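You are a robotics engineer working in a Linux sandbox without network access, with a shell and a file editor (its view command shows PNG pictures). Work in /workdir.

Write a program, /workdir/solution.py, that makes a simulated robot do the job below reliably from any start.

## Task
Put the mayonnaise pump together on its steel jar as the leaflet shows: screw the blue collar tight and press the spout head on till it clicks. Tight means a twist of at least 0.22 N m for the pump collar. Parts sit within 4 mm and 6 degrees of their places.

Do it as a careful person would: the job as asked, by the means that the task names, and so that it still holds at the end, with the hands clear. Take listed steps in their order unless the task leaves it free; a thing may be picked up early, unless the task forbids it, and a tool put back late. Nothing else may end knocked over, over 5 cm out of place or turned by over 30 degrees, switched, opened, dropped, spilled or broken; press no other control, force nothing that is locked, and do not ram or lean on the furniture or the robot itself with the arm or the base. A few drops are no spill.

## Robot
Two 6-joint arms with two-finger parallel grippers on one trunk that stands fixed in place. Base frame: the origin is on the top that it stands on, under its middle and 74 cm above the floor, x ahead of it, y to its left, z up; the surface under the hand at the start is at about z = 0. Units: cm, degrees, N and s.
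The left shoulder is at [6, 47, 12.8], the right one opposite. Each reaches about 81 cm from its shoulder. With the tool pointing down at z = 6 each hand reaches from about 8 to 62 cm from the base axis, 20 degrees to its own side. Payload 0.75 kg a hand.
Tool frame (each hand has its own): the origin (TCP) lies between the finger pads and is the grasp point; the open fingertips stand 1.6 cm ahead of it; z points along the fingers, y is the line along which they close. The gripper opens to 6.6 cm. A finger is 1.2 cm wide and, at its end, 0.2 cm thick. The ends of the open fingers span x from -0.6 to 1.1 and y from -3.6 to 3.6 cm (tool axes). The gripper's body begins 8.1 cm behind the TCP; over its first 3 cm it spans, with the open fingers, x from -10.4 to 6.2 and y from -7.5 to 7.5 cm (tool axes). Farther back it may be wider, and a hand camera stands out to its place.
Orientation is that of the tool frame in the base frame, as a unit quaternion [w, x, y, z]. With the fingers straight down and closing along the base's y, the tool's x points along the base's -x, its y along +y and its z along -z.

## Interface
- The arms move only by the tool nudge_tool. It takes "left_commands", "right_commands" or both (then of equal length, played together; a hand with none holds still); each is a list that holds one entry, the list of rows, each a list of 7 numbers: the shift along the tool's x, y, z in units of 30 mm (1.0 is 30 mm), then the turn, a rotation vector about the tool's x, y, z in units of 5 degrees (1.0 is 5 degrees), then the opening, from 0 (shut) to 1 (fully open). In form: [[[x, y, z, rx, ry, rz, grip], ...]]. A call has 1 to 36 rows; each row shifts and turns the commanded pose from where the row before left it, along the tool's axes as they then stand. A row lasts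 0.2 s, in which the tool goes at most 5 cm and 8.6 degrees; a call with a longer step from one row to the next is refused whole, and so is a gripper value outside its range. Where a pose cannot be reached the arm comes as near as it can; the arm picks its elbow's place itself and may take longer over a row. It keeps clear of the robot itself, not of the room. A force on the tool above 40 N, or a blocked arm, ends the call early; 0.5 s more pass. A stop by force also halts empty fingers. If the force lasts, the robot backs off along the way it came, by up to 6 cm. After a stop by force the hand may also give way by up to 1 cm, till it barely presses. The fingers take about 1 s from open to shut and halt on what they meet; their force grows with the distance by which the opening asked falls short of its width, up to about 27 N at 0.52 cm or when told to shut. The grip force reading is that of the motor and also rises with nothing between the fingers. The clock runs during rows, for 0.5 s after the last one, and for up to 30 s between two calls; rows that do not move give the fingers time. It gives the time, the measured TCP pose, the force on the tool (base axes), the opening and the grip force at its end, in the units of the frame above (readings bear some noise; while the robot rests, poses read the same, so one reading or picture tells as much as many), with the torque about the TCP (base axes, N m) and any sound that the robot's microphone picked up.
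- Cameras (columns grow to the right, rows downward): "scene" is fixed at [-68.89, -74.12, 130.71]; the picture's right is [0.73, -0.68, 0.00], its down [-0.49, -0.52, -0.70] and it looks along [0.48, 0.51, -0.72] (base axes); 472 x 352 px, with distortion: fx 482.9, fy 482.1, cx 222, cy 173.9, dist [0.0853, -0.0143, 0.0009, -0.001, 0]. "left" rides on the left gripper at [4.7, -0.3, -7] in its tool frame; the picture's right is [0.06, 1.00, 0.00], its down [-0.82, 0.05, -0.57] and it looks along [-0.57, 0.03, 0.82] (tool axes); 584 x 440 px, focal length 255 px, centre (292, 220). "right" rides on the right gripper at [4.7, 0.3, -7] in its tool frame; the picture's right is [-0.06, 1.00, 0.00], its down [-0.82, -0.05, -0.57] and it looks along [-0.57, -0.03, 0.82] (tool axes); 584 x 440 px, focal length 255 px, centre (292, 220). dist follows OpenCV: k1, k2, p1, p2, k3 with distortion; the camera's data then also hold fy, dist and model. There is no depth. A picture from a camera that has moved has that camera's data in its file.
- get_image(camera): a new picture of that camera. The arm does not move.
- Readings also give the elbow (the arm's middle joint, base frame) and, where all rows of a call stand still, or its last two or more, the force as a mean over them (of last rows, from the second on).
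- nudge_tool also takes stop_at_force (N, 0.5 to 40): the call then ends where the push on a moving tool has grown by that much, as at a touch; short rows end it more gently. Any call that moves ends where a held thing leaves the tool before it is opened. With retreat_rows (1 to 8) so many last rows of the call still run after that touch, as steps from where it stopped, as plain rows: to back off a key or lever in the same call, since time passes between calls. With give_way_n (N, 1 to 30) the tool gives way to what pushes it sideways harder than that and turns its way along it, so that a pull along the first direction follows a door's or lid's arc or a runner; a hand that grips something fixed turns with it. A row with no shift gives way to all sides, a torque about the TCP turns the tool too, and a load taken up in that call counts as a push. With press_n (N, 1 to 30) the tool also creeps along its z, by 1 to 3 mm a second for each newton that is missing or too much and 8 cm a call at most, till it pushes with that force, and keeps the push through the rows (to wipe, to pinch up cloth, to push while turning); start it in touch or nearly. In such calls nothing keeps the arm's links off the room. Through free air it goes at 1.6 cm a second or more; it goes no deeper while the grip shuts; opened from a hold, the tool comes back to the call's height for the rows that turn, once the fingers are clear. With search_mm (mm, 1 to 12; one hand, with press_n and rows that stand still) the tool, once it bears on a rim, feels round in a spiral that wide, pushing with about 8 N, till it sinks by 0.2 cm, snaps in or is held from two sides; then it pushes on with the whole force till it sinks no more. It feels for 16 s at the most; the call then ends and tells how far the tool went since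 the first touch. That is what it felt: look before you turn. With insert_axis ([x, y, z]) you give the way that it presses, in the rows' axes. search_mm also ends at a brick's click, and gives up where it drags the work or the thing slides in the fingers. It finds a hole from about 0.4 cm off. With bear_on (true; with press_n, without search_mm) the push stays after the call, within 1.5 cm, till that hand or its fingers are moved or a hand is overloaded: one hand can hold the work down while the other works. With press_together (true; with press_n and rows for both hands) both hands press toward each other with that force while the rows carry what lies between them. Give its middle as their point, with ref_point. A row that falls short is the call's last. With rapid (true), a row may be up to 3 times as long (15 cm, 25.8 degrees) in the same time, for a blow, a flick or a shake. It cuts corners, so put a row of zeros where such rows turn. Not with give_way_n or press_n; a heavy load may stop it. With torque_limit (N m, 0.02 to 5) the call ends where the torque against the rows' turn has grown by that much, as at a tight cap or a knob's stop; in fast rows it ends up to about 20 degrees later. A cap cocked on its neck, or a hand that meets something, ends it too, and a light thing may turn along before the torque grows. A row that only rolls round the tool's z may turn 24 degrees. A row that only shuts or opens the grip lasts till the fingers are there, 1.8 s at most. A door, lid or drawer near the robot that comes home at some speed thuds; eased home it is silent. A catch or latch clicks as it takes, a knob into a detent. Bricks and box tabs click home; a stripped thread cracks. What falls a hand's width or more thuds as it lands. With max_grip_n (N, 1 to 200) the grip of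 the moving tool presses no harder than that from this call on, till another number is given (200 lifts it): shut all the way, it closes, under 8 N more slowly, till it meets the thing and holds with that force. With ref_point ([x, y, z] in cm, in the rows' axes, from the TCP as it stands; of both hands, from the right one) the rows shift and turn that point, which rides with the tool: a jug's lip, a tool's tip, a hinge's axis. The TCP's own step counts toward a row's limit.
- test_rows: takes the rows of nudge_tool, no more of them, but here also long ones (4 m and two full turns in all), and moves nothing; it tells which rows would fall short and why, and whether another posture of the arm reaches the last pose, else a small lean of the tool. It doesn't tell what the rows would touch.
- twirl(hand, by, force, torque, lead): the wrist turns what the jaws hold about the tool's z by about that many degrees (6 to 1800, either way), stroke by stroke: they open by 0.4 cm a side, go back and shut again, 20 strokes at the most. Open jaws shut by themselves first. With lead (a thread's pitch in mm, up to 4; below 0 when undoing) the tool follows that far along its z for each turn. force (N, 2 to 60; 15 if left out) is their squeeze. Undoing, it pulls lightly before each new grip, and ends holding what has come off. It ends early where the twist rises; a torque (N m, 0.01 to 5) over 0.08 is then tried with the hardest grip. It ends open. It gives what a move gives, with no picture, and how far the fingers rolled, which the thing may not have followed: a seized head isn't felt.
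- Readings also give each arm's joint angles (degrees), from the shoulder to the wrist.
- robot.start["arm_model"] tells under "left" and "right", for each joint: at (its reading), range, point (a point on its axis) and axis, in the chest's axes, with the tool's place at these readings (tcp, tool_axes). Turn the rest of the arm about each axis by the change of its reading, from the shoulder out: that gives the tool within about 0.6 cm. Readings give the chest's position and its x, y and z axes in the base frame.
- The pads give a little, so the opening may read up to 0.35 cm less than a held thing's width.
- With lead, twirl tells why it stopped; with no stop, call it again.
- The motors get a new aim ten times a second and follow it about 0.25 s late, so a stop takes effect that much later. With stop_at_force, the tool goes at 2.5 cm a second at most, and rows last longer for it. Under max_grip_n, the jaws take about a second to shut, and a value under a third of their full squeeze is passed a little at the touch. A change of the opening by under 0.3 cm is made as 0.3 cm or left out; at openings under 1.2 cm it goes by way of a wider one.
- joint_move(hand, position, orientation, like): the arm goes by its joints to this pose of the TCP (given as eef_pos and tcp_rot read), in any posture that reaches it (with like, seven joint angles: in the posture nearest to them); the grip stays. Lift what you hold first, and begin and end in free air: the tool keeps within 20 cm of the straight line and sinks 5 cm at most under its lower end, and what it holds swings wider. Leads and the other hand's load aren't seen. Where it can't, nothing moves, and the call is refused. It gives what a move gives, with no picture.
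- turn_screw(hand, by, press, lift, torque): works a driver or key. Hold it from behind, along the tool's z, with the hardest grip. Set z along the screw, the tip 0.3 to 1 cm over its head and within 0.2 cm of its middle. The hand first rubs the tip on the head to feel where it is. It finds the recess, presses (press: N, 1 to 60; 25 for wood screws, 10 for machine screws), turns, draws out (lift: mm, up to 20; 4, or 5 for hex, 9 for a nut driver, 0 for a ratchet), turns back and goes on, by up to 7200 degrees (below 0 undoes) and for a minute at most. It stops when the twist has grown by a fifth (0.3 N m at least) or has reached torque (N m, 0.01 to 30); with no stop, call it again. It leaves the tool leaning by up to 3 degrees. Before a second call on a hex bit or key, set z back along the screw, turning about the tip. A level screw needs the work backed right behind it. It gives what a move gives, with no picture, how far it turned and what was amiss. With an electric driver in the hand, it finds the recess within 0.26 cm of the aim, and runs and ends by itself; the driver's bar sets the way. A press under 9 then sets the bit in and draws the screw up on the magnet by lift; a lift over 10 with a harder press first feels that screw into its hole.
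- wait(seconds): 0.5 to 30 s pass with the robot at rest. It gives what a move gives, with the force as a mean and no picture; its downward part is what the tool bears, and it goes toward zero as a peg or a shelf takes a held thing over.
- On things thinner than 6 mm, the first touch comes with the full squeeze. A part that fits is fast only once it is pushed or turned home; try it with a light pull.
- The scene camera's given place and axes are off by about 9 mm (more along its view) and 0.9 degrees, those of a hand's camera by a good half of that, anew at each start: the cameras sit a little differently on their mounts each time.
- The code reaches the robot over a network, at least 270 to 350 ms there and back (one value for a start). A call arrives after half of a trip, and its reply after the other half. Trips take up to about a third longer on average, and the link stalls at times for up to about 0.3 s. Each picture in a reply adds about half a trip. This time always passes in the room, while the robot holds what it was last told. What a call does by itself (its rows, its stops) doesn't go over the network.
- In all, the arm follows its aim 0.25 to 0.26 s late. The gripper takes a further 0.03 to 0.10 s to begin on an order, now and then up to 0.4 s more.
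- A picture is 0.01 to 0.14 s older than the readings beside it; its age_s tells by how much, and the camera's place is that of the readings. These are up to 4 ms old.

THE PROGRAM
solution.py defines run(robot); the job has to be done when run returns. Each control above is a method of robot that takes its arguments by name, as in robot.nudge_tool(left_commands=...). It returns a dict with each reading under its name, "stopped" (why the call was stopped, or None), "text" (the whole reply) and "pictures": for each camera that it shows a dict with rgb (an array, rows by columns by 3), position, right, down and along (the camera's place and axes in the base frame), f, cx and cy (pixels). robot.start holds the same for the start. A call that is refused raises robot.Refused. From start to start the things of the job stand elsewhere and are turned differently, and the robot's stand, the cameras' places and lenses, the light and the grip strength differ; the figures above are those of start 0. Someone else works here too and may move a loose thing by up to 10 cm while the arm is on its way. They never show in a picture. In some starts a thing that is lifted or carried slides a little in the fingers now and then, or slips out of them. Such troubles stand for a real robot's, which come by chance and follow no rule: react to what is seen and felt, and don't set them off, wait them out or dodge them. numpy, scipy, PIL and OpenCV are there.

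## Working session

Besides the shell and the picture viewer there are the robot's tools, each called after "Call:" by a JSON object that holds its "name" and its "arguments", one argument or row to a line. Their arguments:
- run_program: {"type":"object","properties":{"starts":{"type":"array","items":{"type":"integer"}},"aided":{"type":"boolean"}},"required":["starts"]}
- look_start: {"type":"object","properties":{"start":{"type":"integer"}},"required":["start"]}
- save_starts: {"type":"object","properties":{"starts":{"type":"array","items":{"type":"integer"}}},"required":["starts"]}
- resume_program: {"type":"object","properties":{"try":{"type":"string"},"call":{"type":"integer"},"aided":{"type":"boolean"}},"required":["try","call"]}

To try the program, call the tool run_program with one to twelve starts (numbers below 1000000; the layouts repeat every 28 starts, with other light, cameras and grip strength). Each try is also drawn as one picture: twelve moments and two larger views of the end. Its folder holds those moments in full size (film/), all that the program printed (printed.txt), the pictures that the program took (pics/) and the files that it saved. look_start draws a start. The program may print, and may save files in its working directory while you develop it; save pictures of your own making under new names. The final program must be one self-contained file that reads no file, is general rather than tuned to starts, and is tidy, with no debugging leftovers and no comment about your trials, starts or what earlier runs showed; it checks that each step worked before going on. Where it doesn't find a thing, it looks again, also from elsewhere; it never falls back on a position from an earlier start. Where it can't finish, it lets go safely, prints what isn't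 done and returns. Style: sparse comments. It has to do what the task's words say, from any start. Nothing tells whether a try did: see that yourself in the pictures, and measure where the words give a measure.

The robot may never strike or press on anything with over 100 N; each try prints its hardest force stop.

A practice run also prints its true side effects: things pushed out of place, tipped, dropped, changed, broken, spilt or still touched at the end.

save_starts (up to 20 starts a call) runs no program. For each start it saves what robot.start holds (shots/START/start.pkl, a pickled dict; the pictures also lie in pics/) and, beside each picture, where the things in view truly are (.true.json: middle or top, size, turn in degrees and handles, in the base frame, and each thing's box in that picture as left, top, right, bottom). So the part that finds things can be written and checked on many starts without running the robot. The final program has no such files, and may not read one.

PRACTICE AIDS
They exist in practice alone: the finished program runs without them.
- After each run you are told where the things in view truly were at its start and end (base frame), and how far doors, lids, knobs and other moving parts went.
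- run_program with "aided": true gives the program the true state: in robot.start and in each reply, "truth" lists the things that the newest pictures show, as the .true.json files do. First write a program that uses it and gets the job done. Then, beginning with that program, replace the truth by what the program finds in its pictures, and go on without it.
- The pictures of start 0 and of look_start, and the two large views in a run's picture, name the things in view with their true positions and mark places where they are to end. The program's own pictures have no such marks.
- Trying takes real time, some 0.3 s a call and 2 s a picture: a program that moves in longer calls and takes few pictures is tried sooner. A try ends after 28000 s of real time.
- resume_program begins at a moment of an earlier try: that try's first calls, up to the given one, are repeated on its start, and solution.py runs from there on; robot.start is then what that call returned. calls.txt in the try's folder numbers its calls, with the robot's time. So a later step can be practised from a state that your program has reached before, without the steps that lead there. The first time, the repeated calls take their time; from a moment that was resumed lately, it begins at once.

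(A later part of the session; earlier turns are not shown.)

```bash
cd /workdir && ls && wc -l src/*.py && cat src/p7_job.py
```

```text
dev
lay.py
pics
runs
shots
solution.py
src
start0
tmp
  152 src/p1_geom.py
   82 src/p2_arm.py
  141 src/p3_belief.py
  226 src/p4_shapes.py
  175 src/p5_sight.py
  225 src/p6_cell.py
  428 src/p7_job.py
 1429 total


# ---------------------------------------------------------------- the job

# grip: height on the part; width: the opening when it is held; tilt: the fingers' preferred lean;
# entry, release, rest: heights of the part's foot over the base's foot; opening: how far to let go.
Step = namedtuple("Step", "name base grip width tilt entry release rest opening")
STEPS = [Step("lid", "jar", 2.45, 3.88, 15, 10.3, 9.5, 9.5, 6.6),
         Step("barrel", "lid", 11.1, 3.64, 20, 3.4, -6.3, -7.1, 6.6),
         Step("ball", "barrel", 0.8, 1.44, 20, 11.3, 11.5, 2.0, 2.6),
         Step("spring", "barrel", 4.0, 1.96, 20, 11.4, 8.8, 4.9, 3.2),
         Step("plunger", "barrel", 5.2, 1.05, 20, 11.4, 9.9, 9.9, 3.2),
         Step("collar", "lid", 1.15, 4.83, 0, 7.0, 3.25, 3.25, 6.6),
         Step("head", "lid", 1.15, 2.9, 0, 8.8, 7.6, 7.6, 6.6)]
SOCKETS = {"barrel": (3, 3, 0.8), "spring": (-3, 3, 0.8), "plunger": (3, -3.5, 0.8), "ball": (-3, -3.5, 1.6)}
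PAD = np.array([0.25, 0, 0.8])
TIGHT_HEIGHT, TIGHT_TORQUE = 2.4, 0.34


class Job(Cell):
    def __init__(self, robot):
        super().__init__(robot)
        self.done, self.label = [], None
        self.taken_at = self.taken_as = self.held_in_sight = None

    @property
    def root(self):
        """The part by which the growing pump is found."""
        return self.lid if "lid" in self.done else self.jar

    # ---- finding things

    def survey(self):
        for arm in self.arms:
            arm.move(pose([20, 24 * arm.sign, 30], facing(-50 * arm.sign, 0)))
        for arm, racks in ((self.left, (self.board, self.stand)), (self.right, (self.stand, self.board))):
            self.find_rack(arm, [rack for rack in racks if not rack.known])
            arm.park()
        self.find_root(np.array([16, 0, 0]))

    def find_rack(self, arm, racks):
        s = arm.sign
        for x, y, azimuth in ((14, 22.5, -60), (14, 22.5, -100), (22, 28, -60), (8, 28, -100), (22, 16, -60)):
            middle = np.array([x, y * s, 0])
            arm.face(middle, azimuth * s, -22, 36)
            view = self.picture(arm)
            rack = next((rack for rack in racks if self.seek(view, rack, [pose(middle)], 12, 0.8)), None)
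            if rack:
                break
        else:
            raise Trouble("a green rack was not found")
        for azimuth, tilt, distance in ((-110, -10, 32), (-10, 0, 30), (-60, 20, 30), (-60, -5, 26)):
            arm.face(rack.at, azimuth * s, tilt, distance)
            view = self.picture(arm)
        if rack is self.stand:
            self.read_stand(view)
        else:
            for name in ("lid", "collar", "head"):
                self.seek_loose(view, self.things[name], rack.at, 13)

    def read_stand(self, view):
        """Tells which way the stand is turned by the parts that stand in its sockets."""
        saved, best = self.belief.save(), (-1, None)
        for turn in (0, 180):
            self.belief.restore(saved)
            self.stand.turn(turn)
            for name, at in SOCKETS.items():
                self.things[name].reset(self.stand, pose(at), spread(0.3, 0, 0.06, 0.02))
            state = self.belief.save()
            best = max(best, (sum(view.fit(self.things[name])[1] for name in SOCKETS), state), key=lambda b: b[0])
        self.belief.restore(best[1])

    def seek_loose(self, view, thing, middle, radius):
        def supported():
            height, gap = self.ground(thing.at)
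            return abs(thing.at[2] - height) < 0.3 or gap < 1

        levels = (9.5,) if thing is self.root is self.lid else (0, 0.8)
        places = [pose([*middle[:2], z]) for z in levels]
        return self.seek(view, thing, places, radius, allowed=supported if len(levels) > 1 else lambda: True)

    def find_root(self, around):
        """Finds the jar, with whatever is on it by now, and has each free hand look at it."""
        root, self.label = self.root, None
        free = [arm for arm in self.nearest(around) if not arm.held]
        for arm in self.arms:
            arm.park()
        self.find(root, around, free, 10.3)
        for arm in free:
            for azimuth, tilt in ((-75, 0), (-45, 15)):
                arm.face(self.jar.point(8), azimuth * arm.sign, tilt, 26, 10)
                self.look_at_pump(arm)
            arm.park()

    def find(self, thing, around, arms, height=None):
        """Searches round a place from several sides, and takes a second look at what it finds."""
        height = thing.height / 2 if height is None else height
        middle = np.r_[around[:2], height]
        known, thing.known = thing.known, False
        for turn, tilt, distance in ((0, -8, 28), (40, -8, 30), (-40, -8, 30), (0, 10, 24)):
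            for arm in arms:
                arm.face(middle, arm.outward(middle) + turn, tilt, distance)
                if self.seek_loose(self.picture(arm), thing, middle, 12):
                    spot = np.r_[thing.at[:2], height]
                    arm.face(spot, arm.outward(spot) + (25 if turn <= 0 else -25), 10, 24)
                    if self.match(self.picture(arm), thing, 0.7):
                        return
                    thing.known = False
                if len(arms) > 1:
                    arm.park()
        raise Trouble(f"the {thing.name} was not found")

    def look_at_pump(self, arm):
        """Fits what shows of the pump and of a part that is being brought to it."""
        view = self.picture(arm)
        found = self.track(view, self.root, spread(0, 3, 0.4, 0))
        if found:
            self.read_label(view)
            for name in ("barrel", "plunger", "collar"):
                if name in self.done and not (name == "barrel" and "collar" in self.done):
                    self.match(view, self.things[name], 0.7)
        for holder in self.arms:
            if holder.held:
                self.look_at_held(view, holder)
        return found

    def look_at_held(self, view, arm):
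        part = arm.held
        sigma = np.array([*np.radians([1, 7, 3 if part.symmetry else 1]), 0.3, 0.03, 0.3])
        found = self.track(view, part, sigma, arm.pose @ pose(PAD), 0.52)
        if view.hand is arm.hand:
            self.held_in_sight = found is not False

    def read_label(self, view):
        """Notes the azimuth of a side wall that shows the label's two blue stripes."""
        x, z = np.meshgrid(np.linspace(-2.6, 2.6, 14), np.arange(2, 8.6, 0.15))
        for turn in (0, 90, 180, 270):
            wall = self.jar.pose @ pose(rot=rot_z(turn))
            points = apply(wall, np.stack([0 * x + 5.55, x, z], -1))
            if unit(view.camera.at - points.mean((0, 1))) @ wall[:3, 0] < 0.2:
                continue
            if view.shows(points.reshape(-1, 3), self.jar).mean() > 0.8:
                rgb = np.median(view.colours(view.pixels(apply(inverse(view.camera.pose), points))), 1)
                blue = rgb @ TO_BLUE / (rgb.mean(1) + 20)
                if min(blue[6:16].max(), blue[28:38].max()) - blue[17:27].max() > 0.15:
                    self.label = yaw_of(wall)

    # ---- taking a part

    def seat(self, arm, step, in_hand):
        """A function from the part's height over its base to the tool pose that holds it there."""
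        base = self.things[step.base]
        if step.name == "head":
            turn = 90 * round((self.label + 90 - yaw_of(base.pose)) / 90)
        else:
            turn = wrap(arm.outward(base.at) - bearing(base.pose @ inverse(in_hand())))
            turn = 90 * round(turn / 90) if step.name == "lid" else turn

        def goal(z):
            aside = np.zeros(2)
            if step.name in ("collar", "head"):
                stem = apply(inverse(base.pose), self.things["plunger"].point(6))
                aside = stem[:2] * np.clip((z - 4) / 2, 0, 1)
            return base.pose @ pose([*aside, z], rot_z(turn)) @ inverse(in_hand())
        return goal

    def choose_grasp(self, step):
        """The hand, and its pose in the part's frame, that best suit both taking and fitting the part."""
        part, options = self.things[step.name], []
        for rank, arm in enumerate(self.nearest(part.at)):
            for azimuth in range(0, 360, 10):
                if step.name == "head" and abs(wrap(azimuth - 90, 180)) > 30:
                    continue
                for tilt in range(0, 36, 5):
                    rot = facing(azimuth, tilt)
                    grasp = pose([0, 0, step.grip] - rot @ PAD, rot)
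                    askew = abs(wrap(bearing(part.pose @ grasp) - arm.outward(part.at)))
                    options.append((3 * rank + abs(tilt - step.tilt) / 8 + (askew / 45) ** 2, arm, grasp))
        for _, arm, grasp in sorted(options, key=lambda option: option[0]):
            goal = self.seat(arm, step, lambda: inverse(grasp))
            taking = [shifted(part.pose @ grasp, z * EZ) for z in (0, 2, 4)]
            if min(arm.margin(tool) for tool in (*taking, goal(step.entry + 3), goal(step.release))) > 6:
                arm.hand.open_to(6.6)
                room = arm.clearance(taking, ignore=(part, self.other(arm).hand, self.board, self.stand))
                arm.hand.open_to(arm.motors.opening)
                if room > 0.4:
                    return arm, grasp
        raise Trouble(f"the {step.name} is out of reach")

    def take(self, step):
        part = self.things[step.name]
        if not part.known:
            self.find(part, part.at, self.nearest(part.at)[:1])
        arm, grasp = self.choose_grasp(step)
        if arm.clearance([shifted(part.pose @ grasp, z * EZ) for z in (4, 10)], ignore=self.things.values()) < 3:
            self.other(arm).park()
        arrived = arm.travel(shifted(part.pose @ grasp, 4 * EZ), 6.6)
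        for height in (0.3, 0):
            if not self.track(self.picture(arm), part, spread(1, 4 if part.symmetry else 0, 0.4, 0.05)):
                part.known = False
                self.back_off(arm, f"the {step.name} is not where it was")
            if arrived and height:
                arrived = not arm.move(shifted(part.pose @ grasp, height * EZ), speed=1)["stopped"]
            if not (arrived and arm.home_in(part.pose @ grasp, PAD)):
                self.back_off(arm, f"the hand did not get to the {step.name}")
        arm.set_fingers(0)
        if abs(arm.motors.opening - step.width) > 0.3:
            self.back_off(arm, f"the {step.name} was not gripped well")
        part.attach(arm.tool)
        arm.held, self.taken_at, self.taken_as = part, arm.pose, part.value
        part.loosen(spread(1, 1 if part.symmetry else 0, 0.07, 0.05), pose(part.point(step.grip)))
        self.look_at_held(self.picture(arm), arm)
        arm.move(shifted(arm.pose, (8 if step.name == "barrel" else 4.5) * EZ), speed=0.8)
        self.check_held(arm, step)
        part.loosen(spread(1, 1 if part.symmetry else 0, 0.05, 0.05), pose(part.point(step.grip)))
        self.look_at_held(self.picture(arm), arm)
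        self.check_hold(arm, step)
        return arm

    def back_off(self, arm, why):
        arm.relax()
        arm.set_fingers(6.6)
        arm.move(shifted(arm.pose, 4 * EZ), speed=1)
        raise Setback(why)

    def check_held(self, arm, step):
        if arm.motors.opening < step.width - 0.6:
            part, arm.held = arm.held, None
            part.attach(None)
            part.known = False
            arm.set_fingers(6.6)
            raise Setback(f"the {step.name} slipped out of the fingers")

    def check_hold(self, arm, step):
        """Puts a flat-footed part back for a new grip if it has slid far in the fingers."""
        slide = inverse(self.taken_as) @ arm.held.value
        far = lean_of(slide) > 12 or norm(apply(slide, [0, 0, step.grip]) - step.grip * EZ) > 0.75
        if step.name not in SOCKETS and (far or not self.held_in_sight):
            self.put_back(arm)
            raise Setback(f"the {step.name} slid in the fingers")

    def put_back(self, arm):
        part = arm.held
        arm.move(arm.within_reach(shifted(arm.pose, 4 * EZ)), speed=1)
        arm.travel(shifted(self.taken_at, 8 * EZ), room=6)
        for height in (5, 3.5, 2.5, 1.5, 0.9, 0.4, 0):
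            goal = shifted(self.taken_at, height * EZ)
            arm.move(goal, speed=0.6, free=height > 4)
            if arm.pose[2, 3] > goal[2, 3] + 0.7:
                break
        arm.relax()
        arm.held = None
        part.reset(None, self.taken_at @ self.taken_as, spread(0.3, 5 if part.symmetry else 0, 0.4, 0.1))
        arm.set_fingers(6.6)
        arm.move(shifted(arm.pose, 4 * EZ), speed=1)

    # ---- fitting a part

    def height_of(self, step):
        return apply(inverse(self.things[step.base].pose), self.things[step.name].at)[2]

    def line_up(self, arm, step, thorough):
        """Brings the held part to just over its place, as both cameras see it."""
        part, base, other = arm.held, self.things[step.base], self.other(arm)
        above = max(step.entry, 8.8 * (step.name == "collar"))
        for _ in range(4):
            goal = self.seat(arm, step, lambda: part.value)
            spot = base.point(max(above, 6 * (base is self.lid)) + 1)
            other.face(spot, other.outward(spot), 35, 28, 8)
            arm.travel(goal(above + 2.5))
            if self.look_together(arm, step):
                if thorough:
                    other.face(spot, other.outward(spot) + 40 * other.sign, 30, 28, 8)
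                    self.look_at_pump(other)
                arm.move(goal(above + 0.8), speed=1)
                if self.look_together(arm, step):
                    arm.home_in(goal(above + 0.3), part.value[:3, 3], 0.06)
                    if above > step.entry:
                        arm.move(goal(step.entry + 0.4), speed=0.5)
                        arm.home_in(goal(step.entry + 0.4), part.value[:3, 3], 0.06)
                    return goal
            arm.move(shifted(arm.pose, 3 * EZ), speed=1)
            self.find_root(self.root.at)
        raise Trouble("the jar does not stay in its place")

    def look_together(self, arm, step):
        """Both hands look at the held part over the pump. False if the pump is not there."""
        part = arm.held
        self.check_held(arm, step)
        part.loosen(spread(0.5, 0.5 if part.symmetry else 0, 0.03, 0.03), pose(part.point(step.grip)))
        seen = self.look_at_pump(arm), self.look_at_pump(self.other(arm))
        self.check_held(arm, step)
        self.check_hold(arm, step)
        return any(seen) or False not in seen

    def lower(self, arm, step, goal):
        """Lets the part down into its place. False if it is held up on the way."""
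        heights = [z for z in step.entry - np.array([0.4, 0.9, 1.6, 2.8, 4.5, 7]) if z > step.release + 0.3]
        for z in heights + [step.release]:
            arm.move(goal(z), speed=0.5, free=False)
            self.check_held(arm, step)
            if self.height_of(step) > z + 0.6:
                return False
        if step.release == step.rest:
            for beyond in (0.3, 0.6):
                arm.move(goal(step.rest - beyond), speed=0.5, free=False)
                if self.height_of(step) < step.rest + 0.15:
                    break
        return self.height_of(step) < step.release + 0.35

    def press(self, arm, step, goal):
        """Pushes the head down its stem till it clicks."""
        snaps = self.snaps
        for z in np.arange(step.entry - 0.4, step.rest - 3, -0.4):
            arm.move(goal(z), speed=0.4, free=False)
            self.check_held(arm, step)
            if self.snaps > snaps or self.height_of(step) < step.rest + 0.1:
                return True
            if self.height_of(step) > step.entry - 0.2 and z < step.entry - 0.9 or arm.motors.force[2] > 32:
                break
        return False

    def let_go(self, arm, step):
        part, base = arm.held, self.things[step.base]
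        arm.relax()
        arm.held = None
        turn = yaw_of(inverse(base.pose) @ part.pose)
        if step.name == "lid":
            turn = 90 * round(turn / 90)
        part.reset(base, pose([0, 0, step.rest], rot_z(turn)), spread(0.3, 1.5 if part.symmetry else 0, 0.05, 0.04))
        if step.name == "plunger":
            part.loosen(spread(1.5, 0, 0, 0))
        arm.set_fingers(step.opening)
        arm.move(shifted(arm.pose, 4 * EZ), speed=1)
        arm.set_fingers(6.6)

    def fit(self, step):
        arm = self.take(step)
        for attempt in range(4):
            goal = self.line_up(arm, step, attempt > 0 or step.name == "lid")
            if (self.press if step.name == "head" else self.lower)(arm, step, goal):
                break
            arm.move(goal(step.entry + 2.5), speed=0.8, free=False)
            arm.held.loosen(spread(3, 2 if arm.held.symmetry else 0, 0.1, 0.2), arm.pose @ pose(PAD))
        else:
            raise Trouble(f"the {step.name} does not go into its place")
        self.let_go(arm, step)
        self.done.append(step.name)
        if step.name == "lid":
            self.lid.attach(None)
            self.jar.attach(self.lid)
        for viewer in (arm, self.other(arm)):
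            self.match(self.picture(viewer), self.things[step.name])
        if step.name == "collar":
            self.screw(step)

    # ---- the collar

    def screw(self, step):
        collar = self.things["collar"]
        arm, other = self.nearest(collar.at)
        if norm(other.tool.at - collar.at) < 14:
            other.park()
        other.face(self.lid.point(4), other.outward(collar.at), 42, 32, 5)
        for stroke in range(8):
            self.grip_collar(arm, step, stroke == 0)
            tight = self.turn_collar(arm)
            arm.relax()
            arm.set_fingers(6.4)
            collar.loosen(spread(0, 0, 0.02, 0.25))
            self.lid.loosen(spread(0, 2, 0.1, 0))
            self.look_at_pump(other)
            if tight:
                break
        arm.move(shifted(arm.pose, 7 * EZ), speed=1)
        if not tight or self.height_of(step) > TIGHT_HEIGHT + 0.3:
            raise Trouble("the collar is not screwed down tight")

    def grip_collar(self, arm, step, first):
        collar = self.things["collar"]

        def grasp():
            rot = facing(arm.outward(collar.at) + 160, 0)
            return pose(collar.point(step.grip + PAD[2]), rot)
        if first:
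            arm.travel(shifted(pose(grasp()[:3, 3], facing(arm.outward(collar.at), 0)), 3 * EZ), 6.6)
        arm.roll(-160 - arm.motors.q[5])
        for _ in range(1 + first):
            self.look_at_pump(arm)
            arm.move(grasp(), speed=1)
        arm.home_in(grasp())
        arm.set_fingers(0)

    def turn_collar(self, arm):
        """One stroke. True once the collar stands up to the tightening torque."""
        motors, idle = arm.motors, []
        while motors.q[5] < 150:
            if not arm.roll(min(80, 160 - motors.q[5]), 0.35, 6, torque_limit=0.2)["stopped"]:
                idle.append(motors.torque[2])
                continue
            arm.move(shifted(arm.pose, -0.5 * EZ), free=False)
            firm = 0
            for _ in range(15):
                if motors.q[5] > 168:
                    break
                motors.send([motors.aim @ pose(rot=rot_z(1.5 if firm == 0 else 0))] * 2, 0)
                firm = firm + 1 if motors.torque[2] > np.median(idle + [0.13] * 2) + TIGHT_TORQUE else 0
                if firm == 2:
                    return True
        return False

    # ---- the whole

    def assemble(self):
        self.survey()
        for step in STEPS:
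            if step.name == "head" and self.label is None:
                self.find_root(self.root.at)
            for attempt in range(5):
                try:
                    self.fit(step)
                    break
                except Setback as setback:
                    print(setback)
            else:
                raise Trouble(f"the {step.name} could not be fitted")
        for arm in self.arms:
            arm.park()
```

```bash
cd /workdir && cat src/p6_cell.py
```

```text
# ---------------------------------------------------------------- arms

class Arm:
    """Moves one hand in terms of where it truly is."""

    def __init__(self, cell, side):
        self.cell, self.side = cell, side
        self.sign = 1 if side == "left" else -1
        self.motors = Motors(cell.robot, side, cell.note)
        self.chain = self.motors.chain
        self.tool = Tool(cell.belief, self.chain, self.motors.q)
        self.hand = Hand(cell.belief, side, self.tool)
        self.held = None

    @property
    def pose(self):
        return self.tool.pose

    def note(self, reply):
        self.motors.read(reply)
        self.tool.moved(self.motors.q)
        self.hand.open_to(self.motors.opening)

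    def outward(self, point):
        return heading(point - self.chain.shoulder)

    def margin(self, tool):
        return self.chain.margin(self.tool.motor_angles(tool))

    def within_reach(self, tool):
        inward = unit((self.chain.shoulder - tool[:3, 3]) * [1, 1, 0])
        while self.chain.solve(tool)[2] < 22 and (self.chain.shoulder - tool[:3, 3]) @ inward > 20:
            tool = shifted(tool, 0.5 * inward)
        return tool

    def way(self, start, goal, shares):
        """Tool poses on the straight line, turning as the joints would."""
        first, last = self.chain.solve(start), self.chain.solve(goal)
        return [pose(start[:3, 3] + s * (goal - start)[:3, 3], self.chain.forward(first + s * (last - first))[:3, :3])
                for s in shares]

    def move(self, *goals, speed=3.0, opening=None, **options):
        """Goes straight from goal to goal at so many cm a row, easing in and out."""
        start, path = self.pose, []
        for goal in goals:
            turn = np.degrees(norm(log_rot(start[:3, :3].T @ goal[:3, :3])))
            turn = max(turn, abs(self.chain.solve(goal) - self.chain.solve(start)).max())
            rows = int(np.ceil(1.5 * max(norm((goal - start)[:3, 3]) / speed, turn / 6, 0.1)))
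            shares = np.arange(1, rows + 1) / rows
            path += self.way(start, goal, shares ** 2 * (3 - 2 * shares))
            start = goal
        grip = None if opening is None else opening / self.motors.FULL
        return self.motors.follow([self.tool.motor_angles(tool) for tool in path], grip, **options)

    def home_in(self, goal, point=(0, 0, 0), level=0.07, height=0.15, tries=10):
        """Brings a point of the tool frame to where the goal pose has it."""
        for _ in range(tries):
            miss = apply(goal, point) - apply(self.pose, point)
            if norm(miss[:2]) < level and abs(miss[2]) < height:
                return True
            coarse = norm(miss[:2]) > 0.4 or abs(miss[2]) > height
            if (self.move(goal, speed=1) if coarse else self.motors.trim(point, 0.7 * miss))["stopped"]:
                break
        return norm(apply(goal, point) - apply(self.pose, point)) < 0.3

    def set_fingers(self, opening):
        self.motors.send([self.motors.aim] * 3, opening / self.motors.FULL)

    def outline(self):
        """Points on the hand and on what it holds, in the tool frame."""
        parts = [self.hand.skin()]
        if self.held:
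            parts.append(apply(self.held.value, self.held.skin()))
        return np.concatenate(parts)

    def clearance(self, tools, points=None, ignore=()):
        """The least gap to the table and the things; the robot keeps 2 cm more from itself."""
        points = self.outline() if points is None else points
        points = np.concatenate([apply(tool, points) for tool in tools])
        own = self.cell.trunk + [self.cell.other(self).hand]
        return min(points[:, 2].min(), *(thing.distance(points).min() - 2 * (thing in own)
                                         for thing in self.cell.solid_things()
                                         if not thing.rides_on(self.tool) and thing not in ignore))

    def travel(self, goal, opening=None, room=2.0):
        """Goes to a pose: up as far as the things in the way ask, across, and down. False if it does not get there."""
        start, points = self.pose, self.outline()
        room = min(room, self.clearance([start], points) - 0.2, self.clearance([goal], points) - 0.2)
        routes = []
        for height in np.arange(min(start[2, 3], goal[2, 3]), 36, 3):
            corners = [self.within_reach(shifted(end, (height - end[2, 3]) * EZ)) if height > end[2, 3] + 0.5 else end
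                       for end in (start, goal)]
            legs = zip([start, *corners], [*corners, goal], (4, 16, 4))
            gap = self.clearance([tool for a, b, n in legs for tool in self.way(a, b, np.linspace(0, 1, n))], points)
            routes.append((gap, [corner for corner, end in zip(corners, (start, goal)) if corner is not end]))
            if gap >= room:
                break
        corners = max(routes, key=lambda route: route[0])[1] if routes else []
        if self.move(*corners, goal, opening=opening)["stopped"]:
            return False
        if norm((goal - self.pose)[:3, 3]) > 1:
            self.move(goal, speed=1.5)
        return norm((goal - self.pose)[:3, 3]) < 1

    def park(self):
        self.travel(pose([19, 27 * self.sign, 26], facing(-55 * self.sign, 0)), None if self.held else 6.6)

    def relax(self):
        self.move(self.pose, free=False)

    def roll(self, by, down=0.0, step=8, **options):
        """Turns the tool about its own axis, aiming somewhat lower than it stands."""
        q, rows = self.motors.q, int(np.ceil(abs(by) / step))
        sink = self.tool.motor_angles(shifted(self.pose, -down * EZ)) - q
        path = [q + np.r_[sink[:5] * min(1, k / 2), by * k / rows] for k in range(1, rows + 1)]
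        return self.motors.follow(path, free=False, **options)

    def viewpoint(self, target, azimuth, tilt, distance, raised):
        """The tool pose that shows a point so many degrees above the picture's middle."""
        rot = facing(azimuth, tilt)
        sight = rot @ rot_y(raised - 35)[:, 2]
        return pose(target - distance * sight - rot @ self.hand.camera.value[:3, 3], rot)

    def face(self, target, azimuth, tilt, distance, raised=14):
        """Goes to the nearest such viewpoint that is within reach and clear of everything."""
        changes = sorted(product(range(-60, 61, 10), range(-20, 31, 10), (0, -3, 3, -6, 6, 10)),
                         key=lambda c: (c[0] / 20) ** 2 + (c[1] / 10) ** 2 + (c[2] / 4) ** 2)
        points = self.outline()
        for turn, lean, back in changes:
            goal = self.viewpoint(target, azimuth + turn, tilt + lean, distance + back, raised)
            if self.margin(goal) > 7 and self.clearance([goal], points) > 2.5:
                if norm((goal - self.pose)[:3, 3]) > 2 or self.motors.opening < 6:
                    self.travel(goal, None if self.held else 6.6)
                return


class Cell:
    """The robot, the things and what is believed about them."""

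    AGREE, RANGE = 0.6, 45

    def __init__(self, robot):
        self.robot, self.belief = robot, Belief()
        self.arms = self.left, self.right = Arm(self, "left"), Arm(self, "right")
        self.things, self.trunk = catalogue(self.belief), trunk(self.belief)
        self.board, self.stand, self.jar, self.lid = (self.things[n] for n in ("board", "stand", "jar", "lid"))
        self.reply, self.snaps = robot.start, 0

    def note(self, reply):
        self.reply = reply
        self.snaps += any(sound in str(reply.get("heard")) for sound in ("snap", "click"))
        for arm in self.arms:
            arm.note(reply)

    def other(self, arm):
        return self.right if arm is self.left else self.left

    def nearest(self, point):
        return sorted(self.arms, key=lambda arm: norm(point - arm.chain.shoulder))

    def solid_things(self):
        return [thing for thing in self.things.values() if thing.known] + self.trunk + [arm.hand for arm in self.arms]

    def picture(self, arm):
        """A new view, in which the fingers and the two green racks pin down where the camera is."""
        view = View(self.robot.get_image(camera=arm.side)["pictures"][arm.side], arm.hand, self.solid_things)
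        if not arm.held and arm.motors.opening > 2:
            self.match(view, arm.hand)
        view.mask_fingers()
        for rack in sorted((self.board, self.stand), key=lambda rack: norm(rack.at - arm.tool.at)):
            if rack.known and norm(rack.at - view.camera.at) < self.RANGE:
                self.match(view, rack, 0.7, reaches=(6, 4, 3, 2, 2))
        return view

    def match(self, view, thing, least=AGREE, **options):
        """Fits a thing where it is expected. None: too little of it shows; False: it is not there."""
        saved = self.belief.save()
        share, count = view.fit(thing, **options)
        if share >= least and count >= 12:
            return True
        self.belief.restore(saved)
        return False if len(view.samples(thing).seen) >= 20 else None

    def track(self, view, thing, sigma, about=None, least=AGREE):
        """Like match, for a thing that may have shifted by about sigma."""
        saved = self.belief.save()
        share, count = view.fit(thing)
        calm = self.belief.save()
        if share < 0.88:
            self.belief.restore(saved)
            thing.loosen(sigma, about)
            if self.match(view, thing, max(self.AGREE, share + 0.15), reaches=(6, 4, 3, 2, 2)):
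                return True
        found = share >= least and count >= 12
        self.belief.restore(calm if found else saved)
        return found or (False if len(view.samples(thing).seen) >= 20 else None)

    def ground(self, point):
        """The height of the surface under a point, and how far the point is from a step in it."""
        gaps = [rack.solids[0].level_distance(apply(inverse(rack.pose), point))
                for rack in (self.board, self.stand) if rack.known]
        gap = min(gaps, default=99)
        return 0.8 * (gap < 0), abs(gap)

    def seek(self, view, thing, places, radius, least=0.7, allowed=lambda: True):
        """Looks for a thing anywhere within a radius of some poses, turned in any way about the vertical."""
        saved, before = self.belief.save(), (thing.parent, thing.known)
        turns = np.arange(0, thing.symmetry, 4 if thing.symmetry < 360 else 6) if thing.symmetry else [0]
        thing.reset(None, places[0], spread(0.05, 5 if thing.symmetry else 0, 2, 0.03))
        blank, best = self.belief.save(), (0, None)
        for place in places:
            self.belief.restore(blank)
            for placed in view.candidates(thing, place, radius, turns):
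                self.belief.restore(blank)
                thing.value = placed
                share, count = view.fit(thing, (7, 5, 4, 3, 2, 2), sweep=False)
                whole = len(view.samples(thing, thing.pose).seen)
                if share >= least and count >= 0.4 * whole and share * count / whole > best[0] and allowed():
                    best = share * count / whole, self.belief.save()
        self.belief.restore(best[1] or saved)
        if not best[1]:
            thing.parent, thing.known = before
        return bool(best[1])
```

```bash
cd /workdir && cat src/p1_geom.py src/p2_arm.py src/p3_belief.py
```

```text
"""Assembles the mayonnaise pump: lid, barrel, ball, spring, plunger, collar, spout head.

Lengths are in cm, joint angles in degrees. A pose is a 4 x 4 matrix.
"""
from collections import namedtuple
from itertools import product

import cv2
import numpy as np

EX, EY, EZ = np.eye(3)


class Trouble(Exception):
    """The job cannot be finished."""


class Setback(Exception):
    """An attempt at a step failed and can be made again."""


# ---------------------------------------------------------------- geometry

def norm(v):
    return np.linalg.norm(v, axis=-1)


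def unit(v):
    return v / (norm(v)[..., None] + 1e-12)


def wrap(angle, period=360.0):
    return (angle + period / 2) % period - period / 2


def exp_rot(v):
    return cv2.Rodrigues(np.asarray(v, float))[0]


def log_rot(rot):
    v = np.array([rot[2, 1] - rot[1, 2], rot[0, 2] - rot[2, 0], rot[1, 0] - rot[0, 1]]) / 2
    cos = (np.trace(rot) - 1) / 2
    if cos < -0.99:
        return cv2.Rodrigues(np.ascontiguousarray(rot))[0].ravel()
    return unit(v) * np.arctan2(norm(v), cos)


def rot_z(deg):
    c, s = np.cos(np.radians(deg)), np.sin(np.radians(deg))
    return np.array([[c, -s, 0], [s, c, 0], [0, 0, 1]])


def rot_y(deg):
    c, s = np.cos(np.radians(deg)), np.sin(np.radians(deg))
    return np.array([[c, 0, s], [0, 1, 0], [-s, 0, c]])


def quat_rot(q):
    q = unit(np.array(q, float))
    return exp_rot(unit(q[1:]) * 2 * np.arctan2(norm(q[1:]), q[0]))


def pose(at=(0, 0, 0), rot=np.eye(3)):
    m = np.eye(4)
    m[:3, :3], m[:3, 3] = rot, at
    return m


def inverse(m):
    return pose(-m[:3, :3].T @ m[:3, 3], m[:3, :3].T)


def apply(m, points):
    return np.asarray(points, float) @ m[:3, :3].T + m[:3, 3]


def shifted(m, by):
    return pose(m[:3, 3] + by, m[:3, :3])


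def heading(v):
    return np.degrees(np.arctan2(v[1], v[0]))


def yaw_of(m):
    return heading(m[:3, 0])


def lean_of(m):
    return np.degrees(np.arccos(np.clip(m[2, 2], -1, 1)))


def swing(a, b):
    """The shortest rotation that takes direction a to direction b."""
    axis = np.cross(a, b)
    return exp_rot(unit(axis) * np.arctan2(norm(axis), a @ b))


def bearing(tool):
    """The azimuth toward which a tool's camera looks."""
    return wrap(heading(tool[:3, 1]) - 90)


def facing(azimuth, tilt):
    """Tool axes: the camera looks toward azimuth, the fingers lean that way by tilt."""
    return rot_z(azimuth) @ rot_y(180 - tilt)


class Chain:
    """One arm's kinematics: base turn, shoulder, elbow, forearm roll, wrist, tool roll."""

    BEND = 11.31
    LOW = np.array([-170, -100, 16, -170, 14, -171.0])
    HIGH = np.array([170, 67, 170, 170, 123, 171.0])

    def __init__(self, model, chest):
        points = np.array(model["point"], float)
        self.shoulder = points[1] + chest
        self.upper = norm(points[3] - points[1])
        self.fore = norm(points[5] - points[3])
        self.hand = norm(model["tcp"] - points[5])

    def links(self, q):
        """The tool's pose, and each joint's axis and a point on it."""
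        base = rot_z(q[0])
        elbow = self.shoulder + self.upper * (base @ rot_y(q[1] + self.BEND))[:, 2]
        fore = base @ rot_y(q[1] + q[2])
        wrist = elbow + self.fore * fore[:, 2]
        rolled = fore @ rot_z(q[3])
        rot = rolled @ rot_y(q[4]) @ rot_z(q[5])
        axes = np.array([EZ, base[:, 1], base[:, 1], fore[:, 2], rolled[:, 1], rot[:, 2]])
        points = np.array([self.shoulder, self.shoulder, elbow, wrist, wrist, wrist])
        return pose(wrist + self.hand * rot[:, 2], rot), axes, points

    def forward(self, q):
        return self.links(q)[0]

    def solve(self, tool):
        """Joint angles for a tool pose; out of reach the elbow comes out straight."""
        w = tool[:3, 3] - self.hand * tool[:3, 2] - self.shoulder
        d = min(norm(w), self.upper + self.fore - 1e-3)
        up = np.degrees(np.arccos(w[2] / norm(w)))
        near, far = (np.degrees(np.arccos(np.clip((a * a + d * d - b * b) / (2 * a * d), -1, 1)))
                     for a, b in ((self.upper, self.fore), (self.fore, self.upper)))
        shoulder = up - near - self.BEND
        m = (rot_z(heading(w)) @ rot_y(up + far)).T @ tool[:3, :3]
        wrist = np.degrees([np.arctan2(m[1, 2], m[0, 2]), np.arccos(np.clip(m[2, 2], -1, 1)),
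                            np.arctan2(m[2, 1], -m[2, 0])])
        return np.array([heading(w), shoulder, up + far - shoulder, *wrist])

    def margin(self, q):
        return min((q - self.LOW).min(), (self.HIGH - q).min())


# ---------------------------------------------------------------- motors

class Motors:
    """Drives one arm in terms of its motor angles and makes up for the joints' friction."""

    FULL = 6.6
    DROOP = np.array([1.6, 2.2, 3.6, 2.6, 2.6, 2.6])

    def __init__(self, robot, side, on_reply):
        self.robot, self.side, self.on_reply = robot, side, on_reply
        self.chain = Chain(robot.start["arm_model"][side], np.array(robot.start["chest position"]))
        self.read(robot.start)
        self.grip = min(1.0, self.opening / self.FULL)
        self.rebase()

    def read(self, reply):
        key = self.side + "_"
        self.q = self.chain.solve(pose(reply[key + "eef_pos"], quat_rot(reply[key + "tcp_rot"])))
        self.opening = reply[key + "opening"]
        self.squeeze = reply[key + "gripper_force"]
        self.force = np.array(reply.get(key + "mean force", reply[key + "ft_force"]))
        self.torque = np.array(reply[key + "torque"])

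    def rebase(self):
        self.aim = self.chain.forward(self.q)
        self.bias = np.zeros(6)

    def band(self, q):
        """How far each joint's aim has to lead it before it moves."""
        out = norm((self.chain.links(q)[2][3] - self.chain.shoulder)[:2])
        return np.array([0.27, np.clip(0.014 * out - 0.02, 0.25, 0.7), 0.55, 0.08, 0.08, 0.2])

    def send(self, aims, grip, **options):
        """Plays commanded tool poses, one a row, or more rows where a step is too long for one."""
        rows, self.grip = [], grip
        for aim in aims:
            step = inverse(self.aim) @ aim
            turn, shift = log_rot(step[:3, :3]), step[:3, 3]
            count = 1 + int(max(norm(shift) / 4.8, np.degrees(norm(turn)) / 8.4))
            for k in range(count):
                along = exp_rot(-turn * k / count) @ shift / count
                rows.append([float(v) for v in (*along / 3, *np.degrees(turn) / count / 5, grip)])
            self.aim = aim
        for k in range(0, len(rows), 36):
            reply = self.robot.nudge_tool(**{self.side + "_commands": [rows[k:k + 36]]}, **options)
            self.on_reply(reply)
            if reply["stopped"]:
                self.rebase()
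                break
        return reply

    def follow(self, path, grip=None, free=True, **options):
        """Leads the joints along a list of motor angles, one entry a row."""
        grip = self.grip if grip is None else grip
        path = np.array(path)
        band, last, way, leads = self.band(path[-1]), self.q.copy(), np.zeros(6), []
        for q in path:
            moving = abs(q - last) > 0.025
            way = np.where(moving, np.sign(q - last), way)
            last = np.where(moving, q, last)
            leads.append(q + self.bias + way * band)
        before, lead = self.q, leads[-1]
        leads += [lead, lead - way * band * np.array([0.7, 0.7, 0.7, 0, 0, 0.7])]
        reply = self.send([self.chain.forward(q) for q in leads], grip, **options)
        if free and not reply["stopped"]:
            lag = lead - self.q
            went = (way * (self.q - before) > 0.04) | (len(path) > 3) & (way != 0)
            bound = np.clip(self.bias, lag - band + 0.1 * (way > 0), lag + band - 0.1 * (way < 0))
            bias = np.where(went, lag - way * band, bound)
            if (abs(bias) < self.DROOP + 1).all():
                self.bias = bias.clip(-self.DROOP, self.DROOP)
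        return reply

    def trim(self, point, by):
        """Shifts a point of the tool frame sideways by the wrist, whose friction is least."""
        tool, axes, points = self.chain.links(self.q)
        moves = np.radians(np.cross(axes, apply(tool, point) - points))[3:5, :2]
        turn = np.linalg.solve(moves @ moves.T + 0.003 * np.eye(2), moves @ by[:2])
        aim = self.chain.forward(self.chain.solve(self.aim) + np.r_[0, 0, 0, turn, 0])
        return self.send([aim] * 2, self.grip)


# ---------------------------------------------------------------- belief

def spread(lean, turn, level, height):
    """Standard deviations of a pose, from degrees and cm."""
    return np.array([*np.radians([lean, lean, turn]), level, level, height])


def adjoint(m):
    rot = m[:3, :3]
    return np.block([[rot, np.zeros((3, 3))], [np.cross(m[:3, 3], rot.T).T, rot]])


class Belief:
    """One Gaussian over the small errors of all frames, arms and things alike."""

    def __init__(self):
        self.cov, self.frames = np.zeros((0, 0)), []

    def claim(self, frame, sigma):
        old, new = len(self.cov), len(sigma)
        self.cov = np.pad(self.cov, (0, new))
        self.cov[old:, old:] = np.diag(sigma ** 2)
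        self.frames.append(frame)
        return slice(old, old + new)

    def save(self):
        return [frame.value for frame in self.frames], self.cov.copy()

    def restore(self, saved, error=None):
        self.cov = saved[1].copy()
        error = np.zeros(len(self.cov)) if error is None else error
        for frame, value in zip(self.frames, saved[0]):
            frame.correct(value, error[frame.part])


class Frame:
    """A pose that rides on its parent; its error is a twist in its own axes."""

    def __init__(self, belief, parent=None, local=np.eye(4), sigma=np.zeros(6)):
        self.belief, self.parent, self.value = belief, parent, local
        self.part = belief.claim(self, sigma)

    @property
    def pose(self):
        return self.parent.pose @ self.value if self.parent else self.value

    @property
    def at(self):
        return self.pose[:3, 3]

    def correct(self, value, error):
        self.value = value @ pose(error[3:], exp_rot(error[:3])) if error.any() else value

    def jacobian(self):
        jac = self.parent.jacobian() if self.parent else np.zeros((6, len(self.belief.cov)))
        jac[:, self.part] += adjoint(self.pose)
        return jac

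    def against(self, other):
        """How this frame moves relative to another, for each error."""
        return adjoint(inverse(self.pose)) @ (self.jacobian() - (other.jacobian() if other else 0))

    def doubt(self, other):
        jac = self.against(other)
        return jac @ self.belief.cov @ jac.T

    def rides_on(self, other):
        return self.parent is other or isinstance(self.parent, Frame) and self.parent.rides_on(other)

    def attach(self, parent):
        change = np.eye(len(self.belief.cov))
        change[self.part] = self.against(parent)
        self.belief.cov = change @ self.belief.cov @ change.T
        self.value = inverse(parent.pose) @ self.pose if parent else self.pose
        self.parent = parent

    def reset(self, parent, local, sigma):
        self.parent, self.value = parent, local
        self.belief.cov[self.part], self.belief.cov[:, self.part] = 0, 0
        self.loosen(sigma)

    def turn(self, deg):
        """Renames the frame's axes by a turn about its z."""
        change = np.eye(len(self.belief.cov))
        change[self.part, self.part] = adjoint(pose(rot=rot_z(-deg)))
        self.belief.cov = change @ self.belief.cov @ change.T
        self.value = self.value @ pose(rot=rot_z(deg))

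    def loosen(self, sigma, about=None):
        move = np.eye(6) if about is None else adjoint(inverse(self.pose) @ about)
        self.belief.cov[self.part, self.part] += move @ np.diag(sigma ** 2) @ move.T


class Tool:
    """Where the tool truly is: the motors' angles plus offset, sag and play of each joint."""

    OFFSET = np.array([0.8, 0.8, 1.0, 3.0, 3.0, 3.0])
    SAG = np.array([0.0, 0.6, 0.6, 0.8, 1.2, 0.0])
    PLAY = np.array([0.06, 0.07, 0.08, 0.2, 0.2, 0.2])

    def __init__(self, belief, chain, q):
        self.belief, self.chain, self.q = belief, chain, q
        self.part = belief.claim(self, np.r_[self.OFFSET, self.SAG, self.PLAY])
        self.correct(np.zeros(18), 0)

    def gains(self, q):
        tool, axes, points = self.chain.links(q)
        load = np.cross(apply(tool, [0, 0, -10]) - points, -EZ)
        return np.c_[np.eye(6), np.diag((axes * load).sum(1) / 40), np.eye(6)]

    def correct(self, value, error):
        if value is not getattr(self, "value", None) or np.any(error):
            self.value = value + error
            self.refresh()

    def refresh(self):
        gains = self.gains(self.q)
        self.pose, axes, points = self.chain.links(self.q + gains @ self.value)
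        self.screws = np.radians(np.c_[axes, np.cross(points, axes)].T) @ gains
        self.at = self.pose[:3, 3]

    def jacobian(self):
        jac = np.zeros((6, len(self.belief.cov)))
        jac[:, self.part] = self.screws
        return jac

    def moved(self, q):
        keep = np.exp(-(abs(q - self.q) + 0.3 * abs(q - self.q).max()) / 8)
        play = np.arange(self.part.stop - 6, self.part.stop)
        cov = self.belief.cov
        cov[play] *= keep[:, None]
        cov[:, play] *= keep
        cov[play, play] += (1 - keep ** 2) * self.PLAY ** 2
        self.q, self.value = q, self.value * np.r_[np.ones(12), keep]
        self.refresh()

    def motor_angles(self, tool):
        true = self.chain.solve(tool)
        return true - self.gains(true) @ self.value
```

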